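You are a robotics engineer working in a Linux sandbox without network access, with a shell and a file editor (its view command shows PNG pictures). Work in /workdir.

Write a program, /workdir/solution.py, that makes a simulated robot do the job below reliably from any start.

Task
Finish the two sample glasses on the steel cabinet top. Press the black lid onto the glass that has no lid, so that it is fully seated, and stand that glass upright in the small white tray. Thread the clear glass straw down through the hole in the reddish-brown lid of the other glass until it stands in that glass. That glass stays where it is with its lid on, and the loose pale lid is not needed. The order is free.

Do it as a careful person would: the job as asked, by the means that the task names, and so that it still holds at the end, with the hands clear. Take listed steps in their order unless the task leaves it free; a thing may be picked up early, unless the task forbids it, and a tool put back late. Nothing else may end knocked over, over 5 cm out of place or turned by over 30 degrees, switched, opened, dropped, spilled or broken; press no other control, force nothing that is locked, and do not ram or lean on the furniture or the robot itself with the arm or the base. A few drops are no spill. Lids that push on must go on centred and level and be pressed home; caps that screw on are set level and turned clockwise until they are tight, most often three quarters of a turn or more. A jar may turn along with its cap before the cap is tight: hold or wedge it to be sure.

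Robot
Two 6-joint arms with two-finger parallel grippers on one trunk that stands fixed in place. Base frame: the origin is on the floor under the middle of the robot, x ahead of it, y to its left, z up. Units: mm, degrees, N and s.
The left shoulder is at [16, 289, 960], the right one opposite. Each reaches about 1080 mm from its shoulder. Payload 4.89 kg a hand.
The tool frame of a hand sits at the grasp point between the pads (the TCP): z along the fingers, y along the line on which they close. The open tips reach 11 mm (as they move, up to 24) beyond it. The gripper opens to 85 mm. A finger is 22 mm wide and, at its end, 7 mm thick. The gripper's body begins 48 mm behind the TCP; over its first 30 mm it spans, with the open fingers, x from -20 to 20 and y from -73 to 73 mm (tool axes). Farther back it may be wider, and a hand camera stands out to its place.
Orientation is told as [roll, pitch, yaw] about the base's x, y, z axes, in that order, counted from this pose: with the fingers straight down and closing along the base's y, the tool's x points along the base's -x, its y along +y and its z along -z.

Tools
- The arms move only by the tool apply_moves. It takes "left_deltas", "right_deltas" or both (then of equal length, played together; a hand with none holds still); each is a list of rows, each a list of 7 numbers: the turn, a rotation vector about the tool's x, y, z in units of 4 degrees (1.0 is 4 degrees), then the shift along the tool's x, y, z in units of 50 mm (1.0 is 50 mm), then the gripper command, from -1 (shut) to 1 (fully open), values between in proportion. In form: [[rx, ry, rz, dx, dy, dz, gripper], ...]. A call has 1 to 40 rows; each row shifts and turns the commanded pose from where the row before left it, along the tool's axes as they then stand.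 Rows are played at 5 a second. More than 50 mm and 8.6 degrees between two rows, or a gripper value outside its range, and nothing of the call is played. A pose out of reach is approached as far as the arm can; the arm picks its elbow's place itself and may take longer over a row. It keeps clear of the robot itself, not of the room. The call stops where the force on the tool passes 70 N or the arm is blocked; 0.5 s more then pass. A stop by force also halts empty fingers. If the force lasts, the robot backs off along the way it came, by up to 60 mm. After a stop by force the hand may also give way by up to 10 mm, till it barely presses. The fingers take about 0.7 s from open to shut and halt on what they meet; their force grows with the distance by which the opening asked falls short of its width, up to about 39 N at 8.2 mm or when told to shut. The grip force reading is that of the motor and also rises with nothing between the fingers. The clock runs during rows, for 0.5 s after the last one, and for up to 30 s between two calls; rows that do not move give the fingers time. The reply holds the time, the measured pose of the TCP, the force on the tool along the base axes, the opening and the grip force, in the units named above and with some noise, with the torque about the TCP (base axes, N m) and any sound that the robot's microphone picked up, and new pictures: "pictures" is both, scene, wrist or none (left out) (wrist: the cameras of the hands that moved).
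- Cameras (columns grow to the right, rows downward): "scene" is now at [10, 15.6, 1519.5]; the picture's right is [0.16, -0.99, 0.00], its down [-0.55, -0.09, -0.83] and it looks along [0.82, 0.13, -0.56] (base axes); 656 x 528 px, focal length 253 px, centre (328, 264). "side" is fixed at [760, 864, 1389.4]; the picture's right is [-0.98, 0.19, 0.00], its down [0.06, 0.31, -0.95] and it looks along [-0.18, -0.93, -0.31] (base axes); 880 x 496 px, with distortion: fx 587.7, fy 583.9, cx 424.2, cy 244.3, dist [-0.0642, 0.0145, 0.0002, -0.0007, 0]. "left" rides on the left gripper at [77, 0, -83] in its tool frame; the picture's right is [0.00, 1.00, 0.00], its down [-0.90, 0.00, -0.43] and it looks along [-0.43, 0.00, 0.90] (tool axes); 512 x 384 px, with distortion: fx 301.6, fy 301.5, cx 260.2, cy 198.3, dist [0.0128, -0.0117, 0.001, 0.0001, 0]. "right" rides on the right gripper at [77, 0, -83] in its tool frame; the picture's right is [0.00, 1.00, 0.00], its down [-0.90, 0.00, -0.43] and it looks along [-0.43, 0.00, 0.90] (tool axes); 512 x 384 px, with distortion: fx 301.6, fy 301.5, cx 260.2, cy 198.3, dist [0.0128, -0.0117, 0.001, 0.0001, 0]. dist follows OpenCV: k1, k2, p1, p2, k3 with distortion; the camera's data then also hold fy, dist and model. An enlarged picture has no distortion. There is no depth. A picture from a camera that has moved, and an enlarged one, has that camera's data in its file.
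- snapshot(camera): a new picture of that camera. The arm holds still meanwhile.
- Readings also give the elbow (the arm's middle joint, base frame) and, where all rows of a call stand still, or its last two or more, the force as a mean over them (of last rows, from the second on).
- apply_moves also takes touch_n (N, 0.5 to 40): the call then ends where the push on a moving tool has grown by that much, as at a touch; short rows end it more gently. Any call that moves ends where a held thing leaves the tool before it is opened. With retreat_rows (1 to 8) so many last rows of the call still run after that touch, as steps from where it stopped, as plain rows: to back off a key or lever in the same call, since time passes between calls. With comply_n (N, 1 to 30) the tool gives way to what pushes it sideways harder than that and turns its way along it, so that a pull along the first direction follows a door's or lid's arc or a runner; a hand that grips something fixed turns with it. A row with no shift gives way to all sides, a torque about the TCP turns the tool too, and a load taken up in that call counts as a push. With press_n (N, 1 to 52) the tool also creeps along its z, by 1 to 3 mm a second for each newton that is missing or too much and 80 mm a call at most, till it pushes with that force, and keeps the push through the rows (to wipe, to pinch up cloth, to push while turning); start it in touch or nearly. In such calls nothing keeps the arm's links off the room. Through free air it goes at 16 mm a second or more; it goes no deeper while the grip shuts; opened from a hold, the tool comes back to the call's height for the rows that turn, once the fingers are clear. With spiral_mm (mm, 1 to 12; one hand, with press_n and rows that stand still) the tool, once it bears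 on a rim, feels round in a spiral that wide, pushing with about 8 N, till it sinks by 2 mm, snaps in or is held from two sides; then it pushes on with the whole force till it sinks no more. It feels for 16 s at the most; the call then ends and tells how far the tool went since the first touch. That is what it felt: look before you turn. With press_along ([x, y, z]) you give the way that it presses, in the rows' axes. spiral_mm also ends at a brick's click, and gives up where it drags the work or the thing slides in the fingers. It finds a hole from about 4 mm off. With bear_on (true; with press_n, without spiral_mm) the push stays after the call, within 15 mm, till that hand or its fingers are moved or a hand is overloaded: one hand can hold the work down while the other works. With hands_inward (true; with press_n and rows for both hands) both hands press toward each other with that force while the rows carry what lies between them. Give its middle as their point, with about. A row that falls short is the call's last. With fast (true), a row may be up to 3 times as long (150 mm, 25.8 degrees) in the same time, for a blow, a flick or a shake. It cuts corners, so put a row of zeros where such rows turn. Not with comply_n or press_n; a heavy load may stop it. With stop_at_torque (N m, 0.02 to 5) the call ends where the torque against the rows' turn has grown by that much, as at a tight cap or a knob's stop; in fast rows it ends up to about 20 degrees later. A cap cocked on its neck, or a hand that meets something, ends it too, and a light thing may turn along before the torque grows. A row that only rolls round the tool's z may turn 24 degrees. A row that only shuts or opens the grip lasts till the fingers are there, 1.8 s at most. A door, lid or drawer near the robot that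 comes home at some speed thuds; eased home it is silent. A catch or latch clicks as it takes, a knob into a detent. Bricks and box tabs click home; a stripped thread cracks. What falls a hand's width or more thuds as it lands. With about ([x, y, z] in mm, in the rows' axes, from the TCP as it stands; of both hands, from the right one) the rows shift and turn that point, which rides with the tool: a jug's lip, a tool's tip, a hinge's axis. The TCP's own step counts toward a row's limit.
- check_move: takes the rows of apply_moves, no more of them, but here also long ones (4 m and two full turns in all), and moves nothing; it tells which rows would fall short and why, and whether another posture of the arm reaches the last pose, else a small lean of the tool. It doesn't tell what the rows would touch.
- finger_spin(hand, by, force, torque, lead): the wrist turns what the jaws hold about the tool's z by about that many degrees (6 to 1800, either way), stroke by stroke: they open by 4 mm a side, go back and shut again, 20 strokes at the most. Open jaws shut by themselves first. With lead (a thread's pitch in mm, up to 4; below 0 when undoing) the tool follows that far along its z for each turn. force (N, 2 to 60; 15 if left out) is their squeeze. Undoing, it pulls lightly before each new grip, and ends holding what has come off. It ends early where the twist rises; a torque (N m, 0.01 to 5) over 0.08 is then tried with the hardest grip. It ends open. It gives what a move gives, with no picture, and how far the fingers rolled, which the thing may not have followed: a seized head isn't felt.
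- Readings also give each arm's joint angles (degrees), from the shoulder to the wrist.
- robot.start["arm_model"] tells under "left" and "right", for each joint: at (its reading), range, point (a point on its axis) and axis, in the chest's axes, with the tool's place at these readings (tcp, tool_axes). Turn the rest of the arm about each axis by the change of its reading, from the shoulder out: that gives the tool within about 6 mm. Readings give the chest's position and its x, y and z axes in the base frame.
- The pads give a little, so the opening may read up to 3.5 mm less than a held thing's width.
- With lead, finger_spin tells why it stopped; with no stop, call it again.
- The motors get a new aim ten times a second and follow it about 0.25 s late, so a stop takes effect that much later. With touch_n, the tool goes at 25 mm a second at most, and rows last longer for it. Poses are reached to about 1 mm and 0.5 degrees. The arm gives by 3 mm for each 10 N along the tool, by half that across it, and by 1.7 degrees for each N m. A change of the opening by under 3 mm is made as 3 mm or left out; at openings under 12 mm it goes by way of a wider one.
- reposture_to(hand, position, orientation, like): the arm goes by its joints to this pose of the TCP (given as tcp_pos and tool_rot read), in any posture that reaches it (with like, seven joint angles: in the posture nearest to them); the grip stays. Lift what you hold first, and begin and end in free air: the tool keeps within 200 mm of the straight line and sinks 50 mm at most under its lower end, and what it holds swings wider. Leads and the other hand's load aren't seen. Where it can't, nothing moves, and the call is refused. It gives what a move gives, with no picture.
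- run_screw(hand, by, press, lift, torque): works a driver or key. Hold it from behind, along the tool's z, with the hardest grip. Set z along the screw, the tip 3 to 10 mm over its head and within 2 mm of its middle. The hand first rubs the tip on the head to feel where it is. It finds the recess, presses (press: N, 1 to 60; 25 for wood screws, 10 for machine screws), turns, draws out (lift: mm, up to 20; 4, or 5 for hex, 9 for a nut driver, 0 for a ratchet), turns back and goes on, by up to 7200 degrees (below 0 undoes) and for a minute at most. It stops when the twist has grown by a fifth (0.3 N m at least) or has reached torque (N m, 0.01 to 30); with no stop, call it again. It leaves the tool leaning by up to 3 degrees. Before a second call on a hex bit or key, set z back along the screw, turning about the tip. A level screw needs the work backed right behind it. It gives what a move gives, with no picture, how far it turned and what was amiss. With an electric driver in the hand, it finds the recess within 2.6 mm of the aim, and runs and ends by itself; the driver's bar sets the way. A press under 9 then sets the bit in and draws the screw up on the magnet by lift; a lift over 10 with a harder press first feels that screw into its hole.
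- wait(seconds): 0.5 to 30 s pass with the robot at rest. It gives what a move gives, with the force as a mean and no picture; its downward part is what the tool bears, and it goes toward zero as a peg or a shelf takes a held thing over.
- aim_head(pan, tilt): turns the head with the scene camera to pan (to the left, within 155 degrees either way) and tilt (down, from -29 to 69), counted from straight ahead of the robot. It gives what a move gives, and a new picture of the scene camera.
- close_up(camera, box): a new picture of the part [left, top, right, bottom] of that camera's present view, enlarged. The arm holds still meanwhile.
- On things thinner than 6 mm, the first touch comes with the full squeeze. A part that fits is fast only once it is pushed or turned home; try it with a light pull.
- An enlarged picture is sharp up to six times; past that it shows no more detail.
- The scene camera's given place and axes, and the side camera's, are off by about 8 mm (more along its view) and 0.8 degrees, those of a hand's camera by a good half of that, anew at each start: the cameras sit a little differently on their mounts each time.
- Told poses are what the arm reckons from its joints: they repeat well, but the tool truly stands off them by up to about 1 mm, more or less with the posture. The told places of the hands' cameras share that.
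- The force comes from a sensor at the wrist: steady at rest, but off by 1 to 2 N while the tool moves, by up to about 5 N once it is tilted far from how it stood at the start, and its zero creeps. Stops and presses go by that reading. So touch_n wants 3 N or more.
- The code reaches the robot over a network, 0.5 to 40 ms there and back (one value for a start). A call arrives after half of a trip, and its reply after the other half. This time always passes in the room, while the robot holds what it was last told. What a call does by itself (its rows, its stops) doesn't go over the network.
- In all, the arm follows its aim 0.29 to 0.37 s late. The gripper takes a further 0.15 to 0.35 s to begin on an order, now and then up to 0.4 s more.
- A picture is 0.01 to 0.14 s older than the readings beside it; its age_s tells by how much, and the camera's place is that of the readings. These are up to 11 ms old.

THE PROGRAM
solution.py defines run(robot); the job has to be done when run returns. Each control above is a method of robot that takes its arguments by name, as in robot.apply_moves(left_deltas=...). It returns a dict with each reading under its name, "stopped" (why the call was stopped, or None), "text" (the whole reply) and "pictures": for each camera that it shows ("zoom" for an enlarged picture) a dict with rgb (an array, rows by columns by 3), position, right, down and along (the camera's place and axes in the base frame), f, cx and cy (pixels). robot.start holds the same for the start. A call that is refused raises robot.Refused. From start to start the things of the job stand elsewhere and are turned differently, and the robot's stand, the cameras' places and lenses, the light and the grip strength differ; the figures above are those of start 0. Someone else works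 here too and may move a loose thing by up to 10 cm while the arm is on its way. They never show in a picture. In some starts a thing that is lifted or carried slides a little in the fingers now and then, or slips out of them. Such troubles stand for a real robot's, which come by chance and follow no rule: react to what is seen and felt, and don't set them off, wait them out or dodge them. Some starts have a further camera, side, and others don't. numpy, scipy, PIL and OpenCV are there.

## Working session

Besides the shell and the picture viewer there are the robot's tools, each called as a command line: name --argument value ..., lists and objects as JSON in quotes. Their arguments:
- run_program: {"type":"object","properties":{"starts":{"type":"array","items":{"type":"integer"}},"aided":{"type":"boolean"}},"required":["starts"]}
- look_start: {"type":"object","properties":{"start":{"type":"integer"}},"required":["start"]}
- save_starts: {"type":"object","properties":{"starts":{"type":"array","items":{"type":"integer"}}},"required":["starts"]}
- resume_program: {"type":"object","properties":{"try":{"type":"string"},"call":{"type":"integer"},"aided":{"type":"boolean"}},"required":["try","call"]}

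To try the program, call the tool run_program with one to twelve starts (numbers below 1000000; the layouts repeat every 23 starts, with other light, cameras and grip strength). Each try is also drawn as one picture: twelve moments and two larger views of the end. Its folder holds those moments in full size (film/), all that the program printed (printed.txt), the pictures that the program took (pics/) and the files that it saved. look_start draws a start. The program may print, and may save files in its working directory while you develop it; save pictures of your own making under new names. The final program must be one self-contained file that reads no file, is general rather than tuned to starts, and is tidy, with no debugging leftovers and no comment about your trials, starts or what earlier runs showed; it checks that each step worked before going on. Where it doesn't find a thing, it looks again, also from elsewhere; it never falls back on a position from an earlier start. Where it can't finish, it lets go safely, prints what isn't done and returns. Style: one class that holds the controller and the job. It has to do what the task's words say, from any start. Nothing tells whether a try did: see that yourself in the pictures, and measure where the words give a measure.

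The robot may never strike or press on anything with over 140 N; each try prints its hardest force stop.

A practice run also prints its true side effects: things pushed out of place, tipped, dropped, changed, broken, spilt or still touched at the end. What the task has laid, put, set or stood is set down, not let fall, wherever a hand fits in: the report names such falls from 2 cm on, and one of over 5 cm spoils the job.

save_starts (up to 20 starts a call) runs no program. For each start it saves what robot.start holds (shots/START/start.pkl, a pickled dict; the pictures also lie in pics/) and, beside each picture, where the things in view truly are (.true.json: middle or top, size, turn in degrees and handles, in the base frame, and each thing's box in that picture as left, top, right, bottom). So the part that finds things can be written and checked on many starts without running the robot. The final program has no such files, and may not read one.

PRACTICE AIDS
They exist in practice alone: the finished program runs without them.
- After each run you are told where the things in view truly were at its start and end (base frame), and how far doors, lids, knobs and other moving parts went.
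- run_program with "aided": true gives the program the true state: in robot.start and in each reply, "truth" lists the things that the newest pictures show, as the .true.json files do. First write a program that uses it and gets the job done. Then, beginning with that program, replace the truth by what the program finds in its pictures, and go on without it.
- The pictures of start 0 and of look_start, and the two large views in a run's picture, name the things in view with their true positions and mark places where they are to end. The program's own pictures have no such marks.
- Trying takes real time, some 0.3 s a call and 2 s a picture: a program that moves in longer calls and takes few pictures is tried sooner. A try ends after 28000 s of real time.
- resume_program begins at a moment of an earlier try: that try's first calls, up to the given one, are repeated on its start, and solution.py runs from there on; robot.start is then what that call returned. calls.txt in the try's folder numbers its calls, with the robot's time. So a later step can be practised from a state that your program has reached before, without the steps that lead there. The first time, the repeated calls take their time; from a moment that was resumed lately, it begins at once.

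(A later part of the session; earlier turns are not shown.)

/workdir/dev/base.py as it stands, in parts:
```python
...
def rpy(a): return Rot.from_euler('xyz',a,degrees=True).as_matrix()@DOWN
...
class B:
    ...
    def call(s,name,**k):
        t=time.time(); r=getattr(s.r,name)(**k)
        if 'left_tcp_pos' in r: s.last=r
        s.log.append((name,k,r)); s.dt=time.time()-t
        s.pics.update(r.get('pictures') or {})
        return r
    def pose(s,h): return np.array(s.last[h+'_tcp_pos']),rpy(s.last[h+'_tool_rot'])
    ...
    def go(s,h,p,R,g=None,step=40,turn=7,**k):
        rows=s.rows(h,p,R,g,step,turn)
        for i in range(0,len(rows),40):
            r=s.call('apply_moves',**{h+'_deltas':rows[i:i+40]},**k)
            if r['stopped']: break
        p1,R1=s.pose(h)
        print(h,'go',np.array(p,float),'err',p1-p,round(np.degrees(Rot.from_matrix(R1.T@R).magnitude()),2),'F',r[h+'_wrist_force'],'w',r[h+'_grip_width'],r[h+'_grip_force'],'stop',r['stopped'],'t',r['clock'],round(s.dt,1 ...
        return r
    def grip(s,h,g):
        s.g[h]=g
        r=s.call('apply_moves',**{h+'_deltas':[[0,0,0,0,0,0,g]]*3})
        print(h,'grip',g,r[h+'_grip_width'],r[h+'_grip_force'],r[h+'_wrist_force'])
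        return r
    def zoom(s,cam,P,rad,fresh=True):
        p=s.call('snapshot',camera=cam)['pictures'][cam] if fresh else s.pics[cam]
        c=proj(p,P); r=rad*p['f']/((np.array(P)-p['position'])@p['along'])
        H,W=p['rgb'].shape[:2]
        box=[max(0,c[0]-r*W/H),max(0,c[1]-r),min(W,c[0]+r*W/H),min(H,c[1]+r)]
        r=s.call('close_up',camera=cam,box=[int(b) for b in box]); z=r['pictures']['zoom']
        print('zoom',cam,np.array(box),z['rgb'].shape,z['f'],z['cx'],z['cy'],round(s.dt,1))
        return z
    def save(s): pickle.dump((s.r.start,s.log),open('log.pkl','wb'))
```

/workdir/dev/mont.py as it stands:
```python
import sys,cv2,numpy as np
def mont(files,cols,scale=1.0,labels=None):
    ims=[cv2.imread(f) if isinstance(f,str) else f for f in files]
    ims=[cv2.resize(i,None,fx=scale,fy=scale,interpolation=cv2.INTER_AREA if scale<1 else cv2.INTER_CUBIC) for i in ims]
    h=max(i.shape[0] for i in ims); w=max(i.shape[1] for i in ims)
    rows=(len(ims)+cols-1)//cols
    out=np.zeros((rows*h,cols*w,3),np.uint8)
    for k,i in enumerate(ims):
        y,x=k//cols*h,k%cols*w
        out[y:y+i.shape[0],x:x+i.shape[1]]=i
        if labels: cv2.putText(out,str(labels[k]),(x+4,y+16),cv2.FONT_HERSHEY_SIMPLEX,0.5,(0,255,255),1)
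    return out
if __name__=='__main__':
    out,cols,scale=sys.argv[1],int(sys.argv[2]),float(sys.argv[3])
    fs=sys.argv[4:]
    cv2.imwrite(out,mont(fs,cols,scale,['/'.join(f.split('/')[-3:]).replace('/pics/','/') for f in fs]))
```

run_program --starts '[0]' --aided true

```text
start 0: the program ran to its end; ended at 16 s after 24 calls; force stops 0; side effects: none; picture: runs/003_start0/film.png
truly, at the start (base frame, mm): drinking glass middle [620.0, 218.0, 985.0], turned 93.0 degrees; white weighing tray top [831.0, 170.0, 913.0], turned -104.0 degrees; glass straw middle [578.0, -61.0, 915.0], turned 103.0 degrees; dark-lidded drinking glass middle [711.0, -165.0, 985.0], turned -178.0 degrees; black plastic lid middle [460.0, 35.0, 927.0], turned -45.0 degrees; dark bamboo lid middle [711.0, -165.0, 1058.0], turned -178.0 degrees
truly, at the end (base frame, mm): drinking glass middle [620.0, 218.0, 985.0], turned 93.0 degrees; white weighing tray top [831.0, 170.0, 913.0], turned -104.0 degrees; glass straw middle [578.0, -61.0, 915.0], turned 103.0 degrees; dark-lidded drinking glass middle [711.0, -165.0, 985.0], turned -178.0 degrees; black plastic lid middle [460.0, 35.0, 927.0], turned -45.0 degrees; dark bamboo lid middle [711.0, -165.0, 1058.0], turned -178.0 degrees; top supply cabinet drawer middle [619.0, 159.0, 779.0], slid to 0.0 (shut 0.0, open 475.0); weighing tray middle [831.0, 170.0, 917.0], turned -104.0 degrees; bamboo lid middle [882.0, 47.0, 919.0], turned -45.0 degrees; second supply cabinet drawer middle [619.0, 159.0, 635.0], slid to 0.0 (shut 0.0, open 475.0)
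truly, parts that move: top supply cabinet drawer slides from 0 (shut) to 475 (open) mm: 0 at the start, 0 to 0 on the way, 0 at the end; second supply cabinet drawer slides from 0 (shut) to 475 (open) mm: 0 at the start, 0 to 0 on the way, 0 at the end
 t 7.8 1.5
right go [ 350. -300. 1250.] err [ 0.1  0.3 -0.3] 0.17 F [0.3, -0.2, -0.5] w 85.2 0.1 stop None t 10.1 1.8
left go [ 640.  218. 1170.] err [0.6 0.4 0.6] 0.22 F [-0.4, 0.3, 0.8] w 85.2 0.0 stop None t 12.4 2.0
zoom left [140.05  57.47 380.85 238.08] (384, 512, 3) 640.0 256.4 299.7 0.3
left go [ 470.   35. 1170.] err [-0.5  0.2 -0.9] 0.46 F [1.1, 0.3, 0.1] w 85.2 0.1 stop None t 14.4 1.7
left go [ 470.   35. 1040.] err [ 0.3 -0.1 -0.5] 0.22 F [-0.3, -0.2, 0.1] w 85.2 0.1 stop None t 15.8 1.1
zoom left [144.86  74.3  379.11 249.98] (384, 512, 3) 658.0 253.2 272.1 0.3
{'stopped': None, 'text': 'left hand would fall short: row 1 (row 1: joint 3 at its end (1 is at the shoulder); short by 139.0 mm and 0.0 degrees; no clear posture reaches the last pose from here)', 'left hand would fall short': 'row 1 (row 1: joint 3 at its end (1 is at the shoulder); short by 139.0 mm and 0.0 degrees; no clear posture reaches the last pose from here)', 'truth': [{'name': 'drinking glass', 'centre': [620.0, 218.0, 985.0], 'size': [72.0, 70.0, 148.0], 'yaw': 93.0, 'tilt': 0, 'foot_top_z': [911.0, 1059.0]}, {'name': 'white weighing tray', 'top': [831.0, 170.0, 913.0], 'size': [116.0, 86.0], 'yaw': -104.0}, {'name': 'glass straw', 'centre': [578.0, -61.0, 915.0], 'size': [200.0, 8.0, 8.0], 'yaw': 103.0, 'tilt': 0, 'foot_top_z': [911.0, 919.0]}, {'name': 'dark-lidded drinking glass', 'centre': [711.0, -165.0, 985.0], 'size': [72.0, 70.0, 148.0], 'yaw': -178.0, 'tilt': 0, 'foot_top_z': [911.0, 1059.0]}, {'name': 'black plastic lid', 'centre':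 [460.0, 35.0, 927.0], 'size': [75.0, 75.0, 33.0], 'yaw': -45.0, 'tilt': 0, 'foot_top_z': [911.0, 944.0]}, {'name': 'dark bamboo lid', 'centre': [711.0, -165.0, 1058.0], 'size': [70.0, 70.0, 15.0], 'yaw': -178.0, 'tilt': 0, 'foot_top_z': [1050.0, 1065.0]}, {'name': 'top supply cabinet drawer', 'centre': [619.0, 159.0, 779.0], 'handles': [[445.0, 332.0, 797.0]], 'moves': 'slides', 'axis': [-0.71, 0.71, 0.0], 'now': 0.0, 'shut_open': [0.0, 475.0]}, {'name': 'weighing tray', 'centre': [831.0, 170.0, 917.0], 'size': [125.0, 95.0, 12.0], 'yaw': -104.0, 'tilt': 0, 'foot_top_z': [911.0, 923.0]}, {'name': 'bamboo lid', 'centre': [882.0, 47.0, 919.0], 'size': [70.0, 70.0, 15.0], 'yaw': -45.0, 'tilt': 0, 'foot_top_z': [911.0, 926.0]}, {'name': 'second supply cabinet drawer', 'centre': [619.0, 159.0, 635.0], 'handles': [[445.0, 332.0, 653.0]], 'moves': 'slides', 'axis': [-0.71, 0.71, 0.0], 'now': 0.0, 'shut_open': [0.0, 475.0]}], 'pictures': {}}
```

```bash
cd /workdir; ls -R runs/003_start0 | head -80; cut -c1-400 runs/003_start0/printed.txt; cat runs/003_start0/calls.txt | cut -c1-150 | head -8
```

```text
runs/003_start0:
calls.txt
film
film.png
log.pkl
pics
printed.txt
solution.py

runs/003_start0/film:
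00_0s.png
01_0s.png
02_6s.png
03_6s.png
04_6s.png
05_6s.png
06_12s.png
07_12s.png
08_12s.png
09_12s.png
10_16s.png
11_16s.png

runs/003_start0/pics:
000_left.json
000_left.png
000_right.json
000_right.png
000_scene.json
000_scene.png
000_side.json
000_side.png
001_zoom.json
001_zoom.png
002_zoom.json
002_zoom.png
003_zoom.json
003_zoom.png
004_zoom.json
004_zoom.png
005_zoom.json
005_zoom.png
008_right.json
008_right.png
009_zoom.json
009_zoom.png
010_zoom.json
010_zoom.png
014_right.json
014_right.png
015_zoom.json
015_zoom.png
020_left.json
020_left.png
021_zoom.json
021_zoom.png
024_left.json
024_left.png
025_zoom.json
025_zoom.png
[{'name': 'drinking glass', 'centre': [620.0, 218.0, 985.0], 'size': [72.0, 70.0, 148.0], 'yaw': 93.0, 'tilt': 0, 'foot_top_z': [911.0, 1059.0]}, {'name': 'white weighing tray', 'top': [831.0, 170.0, 913.0], 'size': [116.0, 86.0], 'yaw': -104.0}, {'name': 'glass straw', 'centre': [578.0, -61.0, 915.0], 'size': [200.0, 8.0, 8.0], 'yaw': 103.0, 'tilt': 0, 'foot_top_z': [911.0, 919.0]}, {'name': 'dar
['Refused', 'start']
zoom side [444.21 308.63 573.04 381.24] (497, 880, 3) 3924.7 -127.2 -428.7 1.3
zoom side [299.08 303.88 575.67 459.78] (497, 880, 3) 1829.3 398.8 -184.1 0.8
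zoom side [296.76 214.13 394.03 268.95] (497, 880, 3) 5260.2 1150.3 278.3 0.7
zoom scene [329.57 284.49 432.74 367.52] (528, 656, 3) 1610.6 -6.0 -127.2 0.5
zoom right [191.5  157.3  384.33 301.93] (384, 512, 3) 801.3 183.6 110.7 0.4
2.66 times; it has an f, cx and cy of its own
left go [ 350.  330. 1300.] err [-1.1 -0.1  0.3] 0.32 F [0.5, -0.2, 0.5] w 85.2 0.2 stop None t 1.5 1.4
clock: 1.5
left_tcp_pos: [348.9, 329.9, 1300.3]
left_tool_rot: [-0.3, 0.1, 0.0]
left_wrist_force: [0.5, -0.2, 0.5]
left_wrist_torque: [0.06, 0.06, 0.03]
left_grip_width: 85.2
left_grip_force: 0.2
left_joint angles: [-9.2, -23.5, 0.0, 84.1, 60.4, 89.7, -9.2]
left_elbow: [-106.1, 386.0, 1350.1]
right_tcp_pos: [371.8, -110.3, 1297.6]
right_tool_rot: [0.0, 0.1, 0.0]
right_wrist_force: [0.0, -0.2, -0.1]
right_wrist_torque: [0.02, 0.0, -0.01]
right_grip_width: 85.2
right_grip_force: 0.1
right_joint angles: [27.0, -5.5, 0.0, 71.9, 66.4, 90.0, 27.0]
right_elbow: [21.0, -431.8, 1383.0]
left joints allow a turn about the tool's z of: [160.0, -180.0]
chest position: [-0.1, 0.0, 960.1]
chest axes: [[1.0, 0.0, 0.0001], [0.0, 1.0, 0.0], [-0.0001, 0.0, 1.0]]
head pan, tilt: [9.2, 34.0]
right go [ 600.  -61. 1100.] err [ 0.   0.6 -0.1] 0.2 F [0.0, 0.1, -0.4] w 85.2 0.0 stop None t 3.7 2.0
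zoom right [ 93.64   0.   426.43 249.02] (384, 512, 3) 464.6 257.0 305.6 0.3
zoom right [199.53  78.84 320.54 169.6 ] (384, 512, 3) 1274.1 258.9 507.9 0.3
right go [ 600.  -61. 1200.] err [-0.2  0.3  0.1] 0.22 F [0.3, 0.1, -0.5] w 85.2 0.2 stop None t 4.9 1.2
right go [ 670. -140. 1150.] err [ 0.  -0.5  0.5] 0.22 F [-0.4, 0.3, -0.2] w 85.2 0.0 stop None t 6.1 1.2
zoom right [162.   187.3  334.35 316.57] (384, 512, 3) 893.7 293.4 34.8 0.3
right go [ 500. -100. 1200.] err [-0.5 -0.1 -0.4] 0.32 F [0.3, 0.0, -0.3] w 85.2 0.1 stop None t 7.8 1.5
right go [ 350. -300. 1250.] err [ 0.1  0.3 -0.3] 0.17 F [0.3, -0.2, -0.5] w 85.2 0.1 stop None t 10.1 1.8
left go [ 640.  218. 1170.] err [0.6 0.4 0.6] 0.22 F [-0.4, 0.3, 0.8] w 85.2 0.0 stop None t 12.4 2.0
zoom left [140.05  57.47 380.85 238.08] (384, 512, 3) 640.0 256.4 299.7 0.3
left go [ 470.   35. 1170.] err [-0.5  0.2 -0.9] 0.46 F [1.1, 0.3, 0.1] w 85.2 0.1 stop None t 14.4 1.7
left go [ 470.   35. 1040.] err [ 0.3 -0.1 -0.5] 0.22 F [-0.3, -0.2, 0.1] w 85.2 0.1 stop None t 15.8 1.1
zoom left [144.86  74.3  379.11 249.98] (384, 512, 3) 658.0 253.2 272.1 0.3
{'stopped': None, 'text': 'left hand would fall short: row 1 (row 1: joint 3 at its end (1 is at the shoulder); short by 139.0 mm and 0.0 degrees; no clear posture reaches the last pose from here)', 'left hand would fall short': 'row 1 (row 1: joint 3 at its end (1 is at the shoulder); short by 139.0 mm and 0.0 degrees; no clear posture reaches the last pose from here)', 'truth': [{'name': 'drinki
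1 0.1 s close_up
2 0.1 s close_up
3 0.1 s close_up
4 0.1 s close_up
5 0.1 s close_up
6 1.5 s apply_moves
7 3.7 s apply_moves
8 3.7 s snapshot
```

```bash
cd /workdir; d=runs/003_start0/pics; python3 dev/mont.py /tmp/m1.png 2 1 $d/001_zoom.png $d/002_zoom.png $d/003_zoom.png $d/004_zoom.png; python3 dev/mont.py /tmp/m2.png 3 1.2 $d/005_zoom.png $d/008_right.png $d/009_zoom.png $d/010_zoom.png $d/014_right.png $d/015_zoom.png $d/020_left.png $d/021_zoom.png $d/025_zoom.png
```

```text
(no output)
```

View /tmp/m1.png

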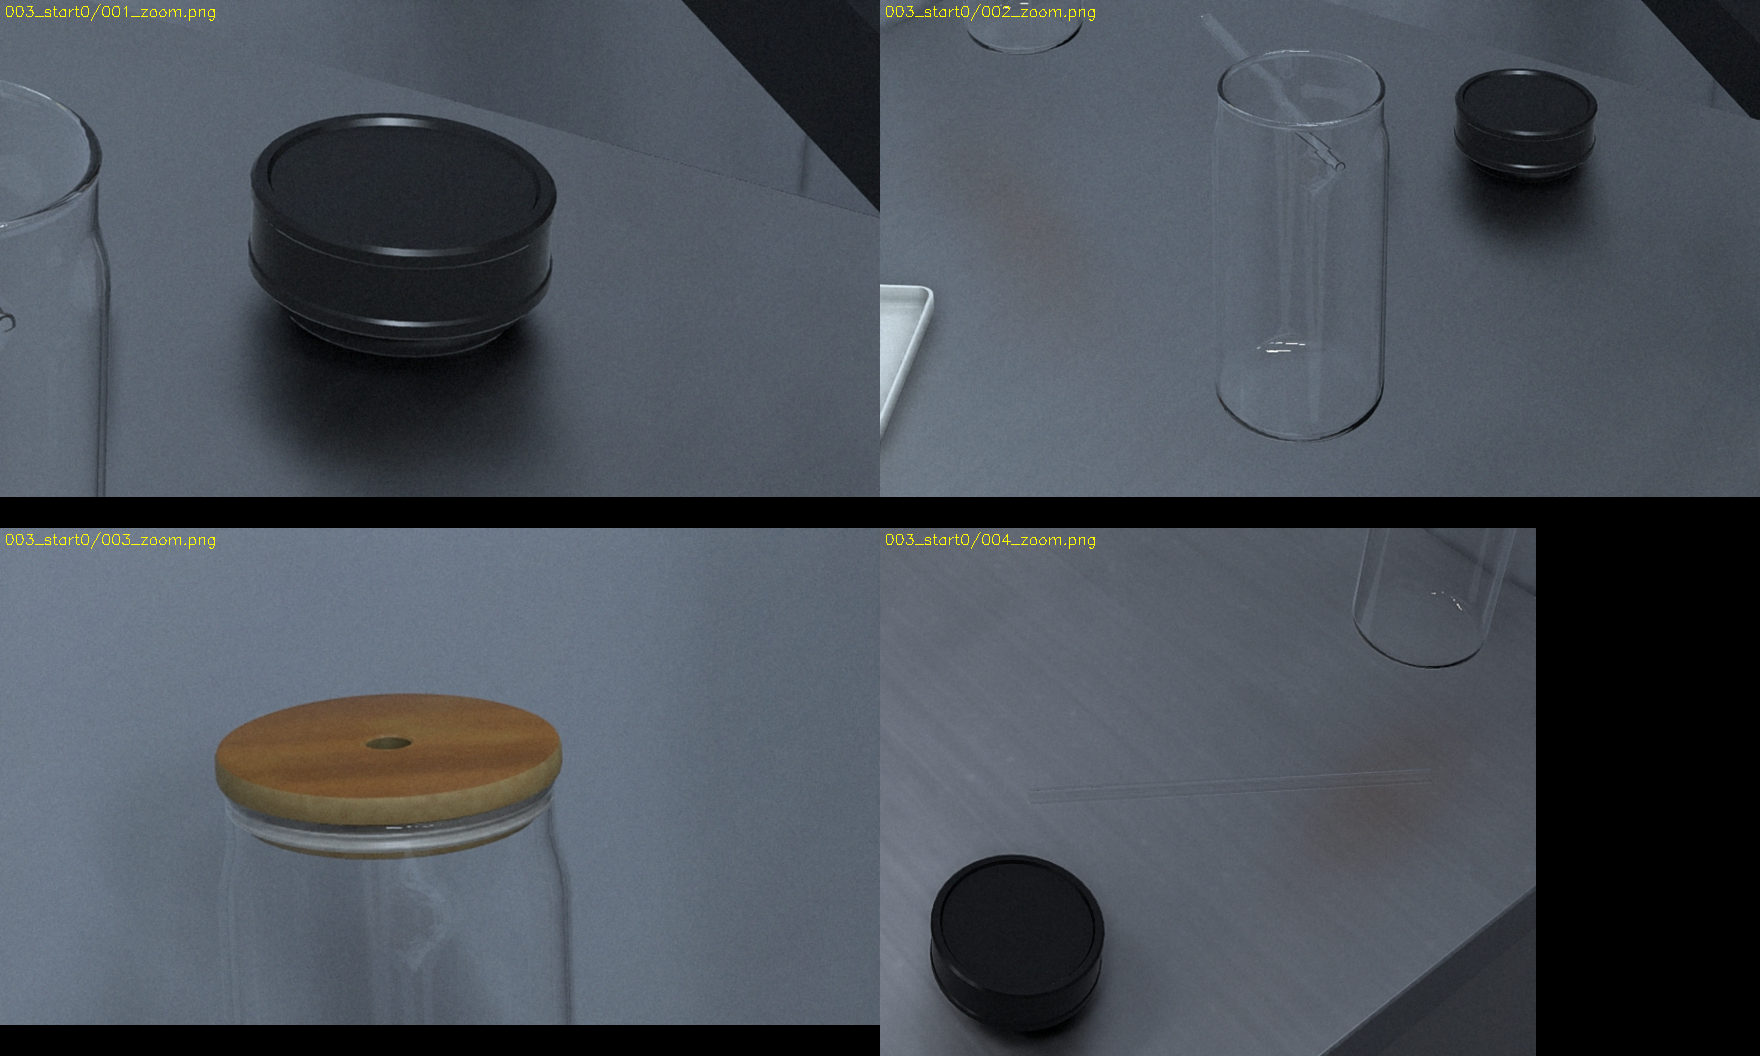

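View /tmp/m2.png

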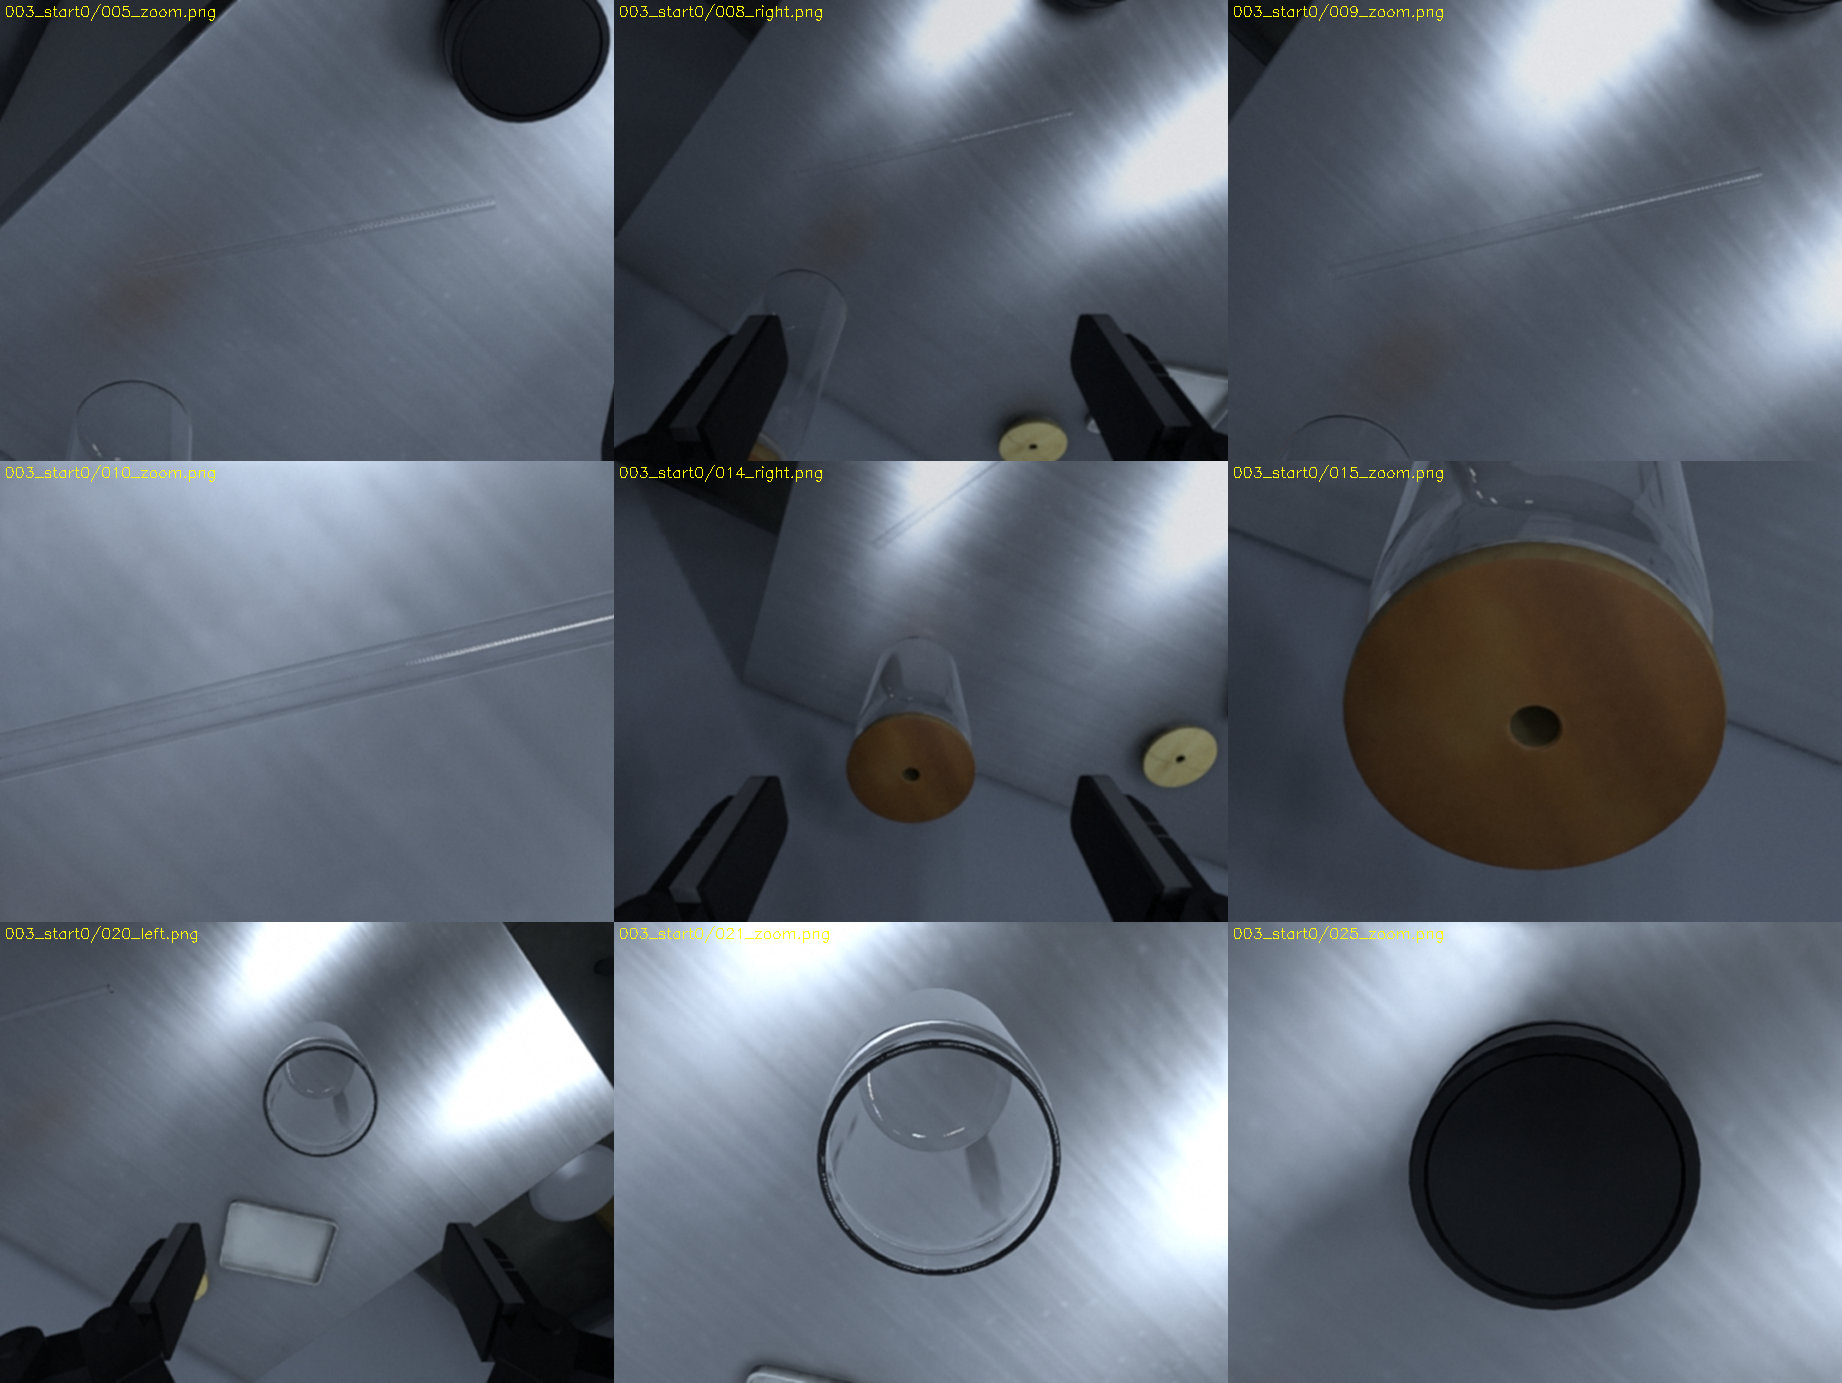

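```bash
cd /workdir; cat >> dev/base.py <<'E'
    def tr(s,*names):
        r=s.call('snapshot',camera='side')
        for t in r.get('truth',[]):
            if t['name'] in names: print('   TRUE',t['name'],t.get('centre'),'tilt',t.get('tilt'),'yaw',t.get('yaw'),t.get('foot_top_z'))
    def still(s,h,n=3,**k):
        r=s.call('apply_moves',**{h+'_deltas':[[0,0,0,0,0,0,s.g[h]]]*n},**k)
        print(h,'still',k,r[h+'_tcp_pos'],r[h+'_tool_rot'],'F',r[h+'_wrist_force'],r[h+'_wrist_torque'],'w',r[h+'_grip_width'],r[h+'_grip_force'],'stop',r['stopped'],'t',r['clock'],s.extra(r))
        return r
    def extra(s,r):
        return [l for l in r['text'].split('\n') if not l.startswith(('left_','right_','clock','chest','head','left joints','right joints'))]
E
cat > dev/e1.py <<'E'
def run(robot):
    b=B(robot)
    N=('black plastic lid','drinking glass')
    b.go('right',[350,-300,1250],rpy([0,0,0]))
    R=rpy([0,0,0])
    b.go('left',[460,35,1050],R)
    b.go('left',[460,35,938],R,step=20)
    b.still('left')
    b.zoom('side',[460,35,940],70)
    b.grip('left',-1); b.still('left'); b.tr(*N)
    b.go('left',[460,35,1110],R); b.still('left'); b.tr(*N)
    b.zoom('side',[460,35,1100],60,False)
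    b.call('snapshot',camera='left')
    b.go('left',[620,218,1110],R); b.still('left'); b.tr(*N)
    b.go('left',[620,218,1094],R); b.still('left'); b.tr(*N)
    b.zoom('side',[620,218,1070],60,False)
    b.call('snapshot',camera='left')
    r=b.go('left',[620,218,1060],R,step=1.5,touch_n=4); print(b.extra(r)); b.still('left'); b.tr(*N)
    b.zoom('side',[620,218,1070],60,False)
    for f in (8,15,25,35,50):
        b.still('left',5,press_n=f); b.tr(*N)
    b.zoom('side',[620,218,1070],60,False)
    p,_=b.pose('left')
    b.go('left',p+[0,0,30],R,step=5); b.still('left'); b.tr(*N)
    b.go('left',[780,170,p[2]+30],R,step=20); b.still('left'); b.tr(*N)
    r=b.go('left',[780,170,p[2]+30],rpy([0,-10,0]),step=20); b.still('left'); b.tr(*N)
    r=b.go('left',[620,218,p[2]+30],R,step=20)
    r=b.go('left',[620,218,p[2]-10],R,step=1.5,touch_n=4); print(b.extra(r)); b.still('left'); b.tr(*N)
    b.grip('left',1)
    b.go('left',[620,218,1150],R)
    b.tr(*N)
    b.save()
E
cat dev/base.py dev/e1.py > solution.py
```

```text
(no output)
```

run_program --starts '[0]' --aided true

```text
start 0: the program ran to its end; ended at 50 s after 53 calls; force stops 0; side effects: none; picture: runs/004_start0/film.png
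truly, at the start (base frame, mm): drinking glass middle [620.0, 218.0, 985.0], turned 93.0 degrees; white weighing tray top [831.0, 170.0, 913.0], turned -104.0 degrees; glass straw middle [578.0, -61.0, 915.0], turned 103.0 degrees; dark-lidded drinking glass middle [711.0, -165.0, 985.0], turned -178.0 degrees; black plastic lid middle [460.0, 35.0, 927.0], turned -45.0 degrees; dark bamboo lid middle [711.0, -165.0, 1058.0], turned -178.0 degrees
truly, at the end (base frame, mm): drinking glass middle [619.0, 217.0, 985.0], turned 94.0 degrees; white weighing tray top [831.0, 170.0, 913.0], turned -104.0 degrees; glass straw middle [578.0, -61.0, 915.0], turned 103.0 degrees; dark-lidded drinking glass middle [711.0, -165.0, 985.0], turned -178.0 degrees; black plastic lid middle [621.0, 218.0, 1073.0], turned -45.0 degrees; weighing tray middle [831.0, 170.0, 917.0], turned -104.0 degrees; top supply cabinet drawer middle [619.0, 159.0, 779.0], slid to 0.0 (shut 0.0, open 475.0); bamboo lid middle [882.0, 47.0, 919.0], turned -45.0 degrees; dark bamboo lid middle [711.0, -165.0, 1058.0], turned -178.0 degrees
truly, parts that move: top supply cabinet drawer slides from 0 (shut) to 475 (open) mm: 0 at the start, 0 to 0 on the way, 0 at the end; second supply cabinet drawer slides from 0 (shut) to 475 (open) mm: 0 at the start, 0 to 0 on the way, 0 at the end
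w 94.0 [911.0, 1059.0]
   TRUE black plastic lid [622.0, 219.0, 1073.0] tilt 12 yaw -45.0 [1047.0, 1099.0]
zoom side [351.9  273.95 523.91 370.9 ] (497, 880, 3) 2975.8 374.2 -146.4 0.6
left go [ 621.5  219.4 1088.8] err [ -1.5  -0.8 -13.8] 0.88 F [0.6, 0.3, -0.4] w 75.2 37.4 stop None t 31.2 3.0
left still {} [620.0, 218.6, 1074.9] [0.3, 0.8, 0.1] F [0.5, -0.1, -0.7] [0.05, 0.06, 0.0] w 75.2 37.7 stop None t 32.5 []
   TRUE drinking glass [619.0, 218.0, 985.0] tilt 0 yaw 94.0 [911.0, 1059.0]
   TRUE black plastic lid [621.0, 218.0, 1089.0] tilt 13 yaw -45.0 [1061.0, 1117.0]
left go [ 780.   170.  1088.8] err [-0.3 -0.6  0.2] 0.36 F [-0.6, 0.5, 0.0] w 75.2 37.6 stop None t 34.9 3.4
left still {} [779.6, 169.7, 1089.2] [0.2, 0.0, -0.3] F [-1.0, 0.3, 0.2] [-0.04, -0.13, 0.0] w 75.2 37.5 stop None t 36.0 []
   TRUE drinking glass [619.0, 218.0, 985.0] tilt 0 yaw 94.0 [911.0, 1059.0]
   TRUE black plastic lid [780.0, 169.0, 1103.0] tilt 12 yaw -45.0 [1076.0, 1130.0]
left go [ 780.   170.  1088.8] err [-0.3 -0.1  0.1] 0.39 F [0.2, 1.0, 0.3] w 75.2 38.0 stop None t 37.0 1.3
left still {} [779.9, 170.1, 1089.1] [-0.2, -10.2, 0.3] F [0.0, 1.2, 0.3] [-0.15, 0.02, -0.01] w 75.2 37.9 stop None t 38.2 []
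   TRUE drinking glass [619.0, 218.0, 985.0] tilt 0 yaw 94.0 [911.0, 1059.0]
   TRUE black plastic lid [778.0, 169.0, 1103.0] tilt 4 yaw -44.0 [1084.0, 1122.0]
left go [ 620.   218.  1088.8] err [ 0.5  0.4 -0.1] 0.14 F [0.3, 0.1, -0.1] w 75.2 38.1 stop None t 40.6 3.3
left go [ 620.   218.  1048.8] err [ 0.7  0.5 10.5] 0.22 F [0.8, 0.7, 2.1] w 75.2 37.5 stop stopped in row 22 (left hand): the force on the tool changed by as much as was asked; the commanded pose now lies on the row's line, as far along as the tool got t 45.6 6.4
["stopped in row 22 (left hand): the force on the tool changed by as much as was asked; the commanded pose now lies on the row's line, as far along as the tool got"]
left still {} [620.8, 218.5, 1059.3] [0.1, 0.0, -0.1] F [0.8, 0.8, 1.3] [-0.09, 0.14, 0.02] w 75.2 38.3 stop None t 46.8 []
   TRUE drinking glass [619.0, 217.0, 985.0] tilt 0 yaw 94.0 [911.0, 1059.0]
   TRUE black plastic lid [621.0, 218.0, 1073.0] tilt 12 yaw -45.0 [1046.0, 1100.0]
left grip 1 85.2 0.2 [1.0, 0.6, 1.3]
left go [ 620.  218. 1150.] err [-0.1  0.   0.5] 0.17 F [0.5, -0.1, -0.1] w 85.2 0.1 stop None t 49.6 1.1
   TRUE drinking glass [619.0, 217.0, 985.0] tilt 0 yaw 94.0 [911.0, 1059.0]
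   TRUE black plastic lid [621.0, 218.0, 1073.0] tilt 11 yaw -45.0 [1047.0, 1099.0]
```

```bash
cd /workdir; d=$(ls -d runs/* | tail -1); cut -c1-420 $d/printed.txt; ls $d/pics | grep png
```

```text
right go [ 350. -300. 1250.] err [-0.6  0.7 -0.1] 0.3 F [0.5, 0.5, 0.3] w 85.2 0.0 stop None t 1.6 1.4
left go [ 460.   35. 1050.] err [-0.1  0.4  0. ] 0.28 F [-0.5, 1.0, 0.8] w 85.2 0.1 stop None t 4.0 2.0
left go [460.  35. 938.] err [ 0.8  0.2 -0.5] 0.36 F [0.3, -0.3, 0.6] w 85.2 0.0 stop None t 5.8 1.5
left still {} [460.7, 35.4, 937.6] [-0.3, -0.3, 0.0] F [0.6, -0.2, 0.1] [0.05, 0.1, 0.01] w 85.2 0.0 stop None t 7.0 []
zoom side [433.54 295.41 584.47 380.48] (497, 880, 3) 3374.8 -48.2 -293.4 0.5
left grip -1 74.8 38.8 [0.6, -0.1, 0.2]
left still {} [460.7, 35.4, 937.9] [-0.3, -0.3, 0.0] F [0.6, -0.2, 0.2] [0.06, 0.09, 0.01] w 74.8 38.7 stop None t 9.8 []
   TRUE drinking glass [620.0, 218.0, 985.0] tilt 0 yaw 93.0 [911.0, 1059.0]
   TRUE black plastic lid [460.0, 35.0, 928.0] tilt 0 yaw -45.0 [911.0, 944.0]
left go [ 460.   35. 1110.] err [ 0.2 -0.3 -0.2] 0.1 F [-0.6, 0.0, -0.7] w 74.8 38.5 stop None t 11.4 1.8
left still {} [460.2, 33.8, 1109.9] [0.0, 0.1, 0.0] F [0.1, 0.7, -0.4] [-0.09, 0.0, 0.01] w 74.8 38.3 stop None t 12.6 []
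   TRUE drinking glass [620.0, 218.0, 985.0] tilt 0 yaw 93.0 [911.0, 1059.0]
   TRUE black plastic lid [459.0, 33.0, 1099.0] tilt 0 yaw -45.0 [1083.0, 1116.0]
zoom side [445.55 208.13 581.95 285.02] (497, 880, 3) 3748.9 -129.3 234.4 0.6
left go [ 620.  218. 1110.] err [0.4 0.2 0.1] 0.1 F [0.5, 0.1, -0.6] w 74.8 38.5 stop None t 14.7 2.4
left still {} [620.1, 217.9, 1109.9] [0.0, 0.1, 0.0] F [0.0, 0.6, -0.5] [-0.06, -0.01, 0.0] w 74.8 38.5 stop None t 15.8 []
   TRUE drinking glass [620.0, 218.0, 985.0] tilt 0 yaw 93.0 [911.0, 1059.0]
   TRUE black plastic lid [619.0, 217.0, 1099.0] tilt 0 yaw -45.0 [1083.0, 1116.0]
left go [ 620.  218. 1094.] err [0.  0.9 0.8] 0.1 F [0.0, 0.1, 0.2] w 74.8 38.8 stop None t 16.7 1.0
left still {} [620.1, 218.9, 1094.7] [0.0, 0.1, 0.0] F [0.1, 0.5, -0.1] [-0.06, 0.01, 0.03] w 74.8 38.3 stop None t 17.9 []
   TRUE drinking glass [620.0, 218.0, 985.0] tilt 0 yaw 93.0 [911.0, 1059.0]
   TRUE black plastic lid [619.0, 218.0, 1084.0] tilt 0 yaw -45.0 [1067.0, 1101.0]
zoom side [351.9  273.95 523.91 370.9 ] (497, 880, 3) 2975.8 374.2 -146.4 0.5
left go [ 620.  218. 1060.] err [ 0.   0.8 25.9] 0.14 F [0.3, -0.2, 1.3] w 74.8 38.2 stop stopped in row 9 (left hand): the force on the tool changed by as much as was asked; the commanded pose now lies on the row's line, as far along as the tool got t 20.2 3.4
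["stopped in row 9 (left hand): the force on the tool changed by as much as was asked; the commanded pose now lies on the row's line, as far along as the tool got"]
left still {} [620.0, 218.8, 1085.9] [-0.1, 0.1, 0.0] F [-0.1, 0.0, 0.3] [0.0, -0.01, 0.02] w 74.8 38.5 stop None t 21.4 []
   TRUE drinking glass [620.0, 218.0, 985.0] tilt 0 yaw 93.0 [911.0, 1059.0]
   TRUE black plastic lid [619.0, 218.0, 1076.0] tilt 0 yaw -45.0 [1059.0, 1092.0]
zoom side [351.9  273.95 523.91 370.9 ] (497, 880, 3) 2975.8 374.2 -146.4 0.5
left still {'press_n': 8} [620.1, 218.5, 1085.8] [-0.2, -0.1, 0.0] F [-0.4, 0.7, 8.6] [-0.27, 0.07, -0.01] w 74.8 38.7 stop None t 23.0 []
   TRUE drinking glass [620.0, 218.0, 985.0] tilt 0 yaw 93.0 [911.0, 1059.0]
   TRUE black plastic lid [619.0, 218.0, 1075.0] tilt 0 yaw -45.0 [1059.0, 1092.0]
left still {'press_n': 15} [620.1, 218.6, 1085.8] [-0.3, -0.1, 0.0] F [-1.0, 0.8, 14.5] [-0.2, 0.13, -0.01] w 74.8 39.3 stop None t 24.6 []
   TRUE drinking glass [620.0, 218.0, 985.0] tilt 0 yaw 93.0 [911.0, 1059.0]
   TRUE black plastic lid [619.0, 218.0, 1075.0] tilt 0 yaw -45.0 [1059.0, 1092.0]
left still {'press_n': 25} [620.6, 218.7, 1084.9] [-0.4, -0.4, 0.0] F [1.3, 1.7, 23.6] [-0.3, 0.12, 0.01] w 74.8 39.1 stop None t 26.2 []
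   TRUE drinking glass [620.0, 218.0, 985.0] tilt 0 yaw 93.0 [911.0, 1059.0]
   TRUE black plastic lid [620.0, 218.0, 1075.0] tilt 2 yaw -45.0 [1057.0, 1093.0]
left still {'press_n': 35} [621.9, 218.5, 1079.7] [-0.7, -0.8, 0.1] F [3.7, 1.6, 31.8] [-0.46, -0.02, 0.03] w 75.6 37.7 stop None t 27.8 []
   TRUE drinking glass [619.0, 218.0, 985.0] tilt 1 yaw 94.0 [911.0, 1060.0]
   TRUE black plastic lid [621.0, 218.0, 1073.0] tilt 11 yaw -45.0 [1047.0, 1099.0]
left still {'press_n': 50} [621.5, 219.4, 1058.8] [-0.1, -0.7, 0.1] F [0.6, 5.2, 29.6] [-0.18, 0.03, 0.03] w 75.2 38.4 stop None t 29.4 []
   TRUE drinking glass [620.0, 218.0, 985.0] tilt 0 yaw 94.0 [911.0, 1059.0]
   TRUE black plastic lid [622.0, 219.0, 1073.0] tilt 12 yaw -45.0 [1047.0, 1099.0]
zoom side [351.9  273.95 523.91 370.9 ] (497, 880, 3) 2975.8 374.2 -146.4 0.6
left go [ 621.5  219.4 1088.8] err [ -1.5  -0.8 -13.8] 0.88 F [0.6, 0.3, -0.4] w 75.2 37.4 stop None t 31.2 3.0
left still {} [620.0, 218.6, 1074.9] [0.3, 0.8, 0.1] F [0.5, -0.1, -0.7] [0.05, 0.06, 0.0] w 75.2 37.7 stop None t 32.5 []
   TRUE drinking glass [619.0, 218.0, 985.0] tilt 0 yaw 94.0 [911.0, 1059.0]
   TRUE black plastic lid [621.0, 218.0, 1089.0] tilt 13 yaw -45.0 [1061.0, 1117.0]
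left go [ 780.   170.  1088.8] err [-0.3 -0.6  0.2] 0.36 F [-0.6, 0.5, 0.0] w 75.2 37.6 stop None t 34.9 3.4
left still {} [779.6, 169.7, 1089.2] [0.2, 0.0, -0.3] F [-1.0, 0.3, 0.2] [-0.04, -0.13, 0.0] w 75.2 37.5 stop None t 36.0 []
   TRUE drinking glass [619.0, 218.0, 985.0] tilt 0 yaw 94.0 [911.0, 1059.0]
   TRUE black plastic lid [780.0, 169.0, 1103.0] tilt 12 yaw -45.0 [1076.0, 1130.0]
left go [ 780.   170.  1088.8] err [-0.3 -0.1  0.1] 0.39 F [0.2, 1.0, 0.3] w 75.2 38.0 stop None t 37.0 1.3
left still {} [779.9, 170.1, 1089.1] [-0.2, -10.2, 0.3] F [0.0, 1.2, 0.3] [-0.15, 0.02, -0.01] w 75.2 37.9 stop None t 38.2 []
   TRUE drinking glass [619.0, 218.0, 985.0] tilt 0 yaw 94.0 [911.0, 1059.0]
   TRUE black plastic lid [778.0, 169.0, 1103.0] tilt 4 yaw -44.0 [1084.0, 1122.0]
left go [ 620.   218.  1088.8] err [ 0.5  0.4 -0.1] 0.14 F [0.3, 0.1, -0.1] w 75.2 38.1 stop None t 40.6 3.3
left go [ 620.   218.  1048.8] err [ 0.7  0.5 10.5] 0.22 F [0.8, 0.7, 2.1] w 75.2 37.5 stop stopped in row 22 (left hand): the force on the tool changed by as much as was asked; the commanded pose now lies on the row's line, as far along as the tool got t 45.6 6.4
["stopped in row 22 (left hand): the force on the tool changed by as much as was asked; the commanded pose now lies on the row's line, as far along as the tool got"]
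left still {} [620.8, 218.5, 1059.3] [0.1, 0.0, -0.1] F [0.8, 0.8, 1.3] [-0.09, 0.14, 0.02] w 75.2 38.3 stop None t 46.8 []
   TRUE drinking glass [619.0, 217.0, 985.0] tilt 0 yaw 94.0 [911.0, 1059.0]
   TRUE black plastic lid [621.0, 218.0, 1073.0] tilt 12 yaw -45.0 [1046.0, 1100.0]
left grip 1 85.2 0.2 [1.0, 0.6, 1.3]
left go [ 620.  218. 1150.] err [-0.1  0.   0.5] 0.17 F [0.5, -0.1, -0.1] w 85.2 0.1 stop None t 49.6 1.1
   TRUE drinking glass [619.0, 217.0, 985.0] tilt 0 yaw 94.0 [911.0, 1059.0]
   TRUE black plastic lid [621.0, 218.0, 1073.0] tilt 11 yaw -45.0 [1047.0, 1099.0]
000_left.png
000_right.png
000_scene.png
000_side.png
006_side.png
007_zoom.png
010_side.png
014_side.png
015_zoom.png
016_left.png
019_side.png
023_side.png
024_zoom.png
025_left.png
028_side.png
029_zoom.png
032_side.png
034_side.png
036_side.png
038_side.png
041_side.png
042_zoom.png
045_side.png
049_side.png
052_side.png
058_side.png
061_side.png
```

```bash
cd /workdir; d=runs/004_start0/pics; python3 dev/mont.py /tmp/m1.png 2 1 $d/007_zoom.png $d/015_zoom.png $d/024_zoom.png $d/029_zoom.png $d/042_zoom.png $d/025_left.png
```

```text
(no output)
```

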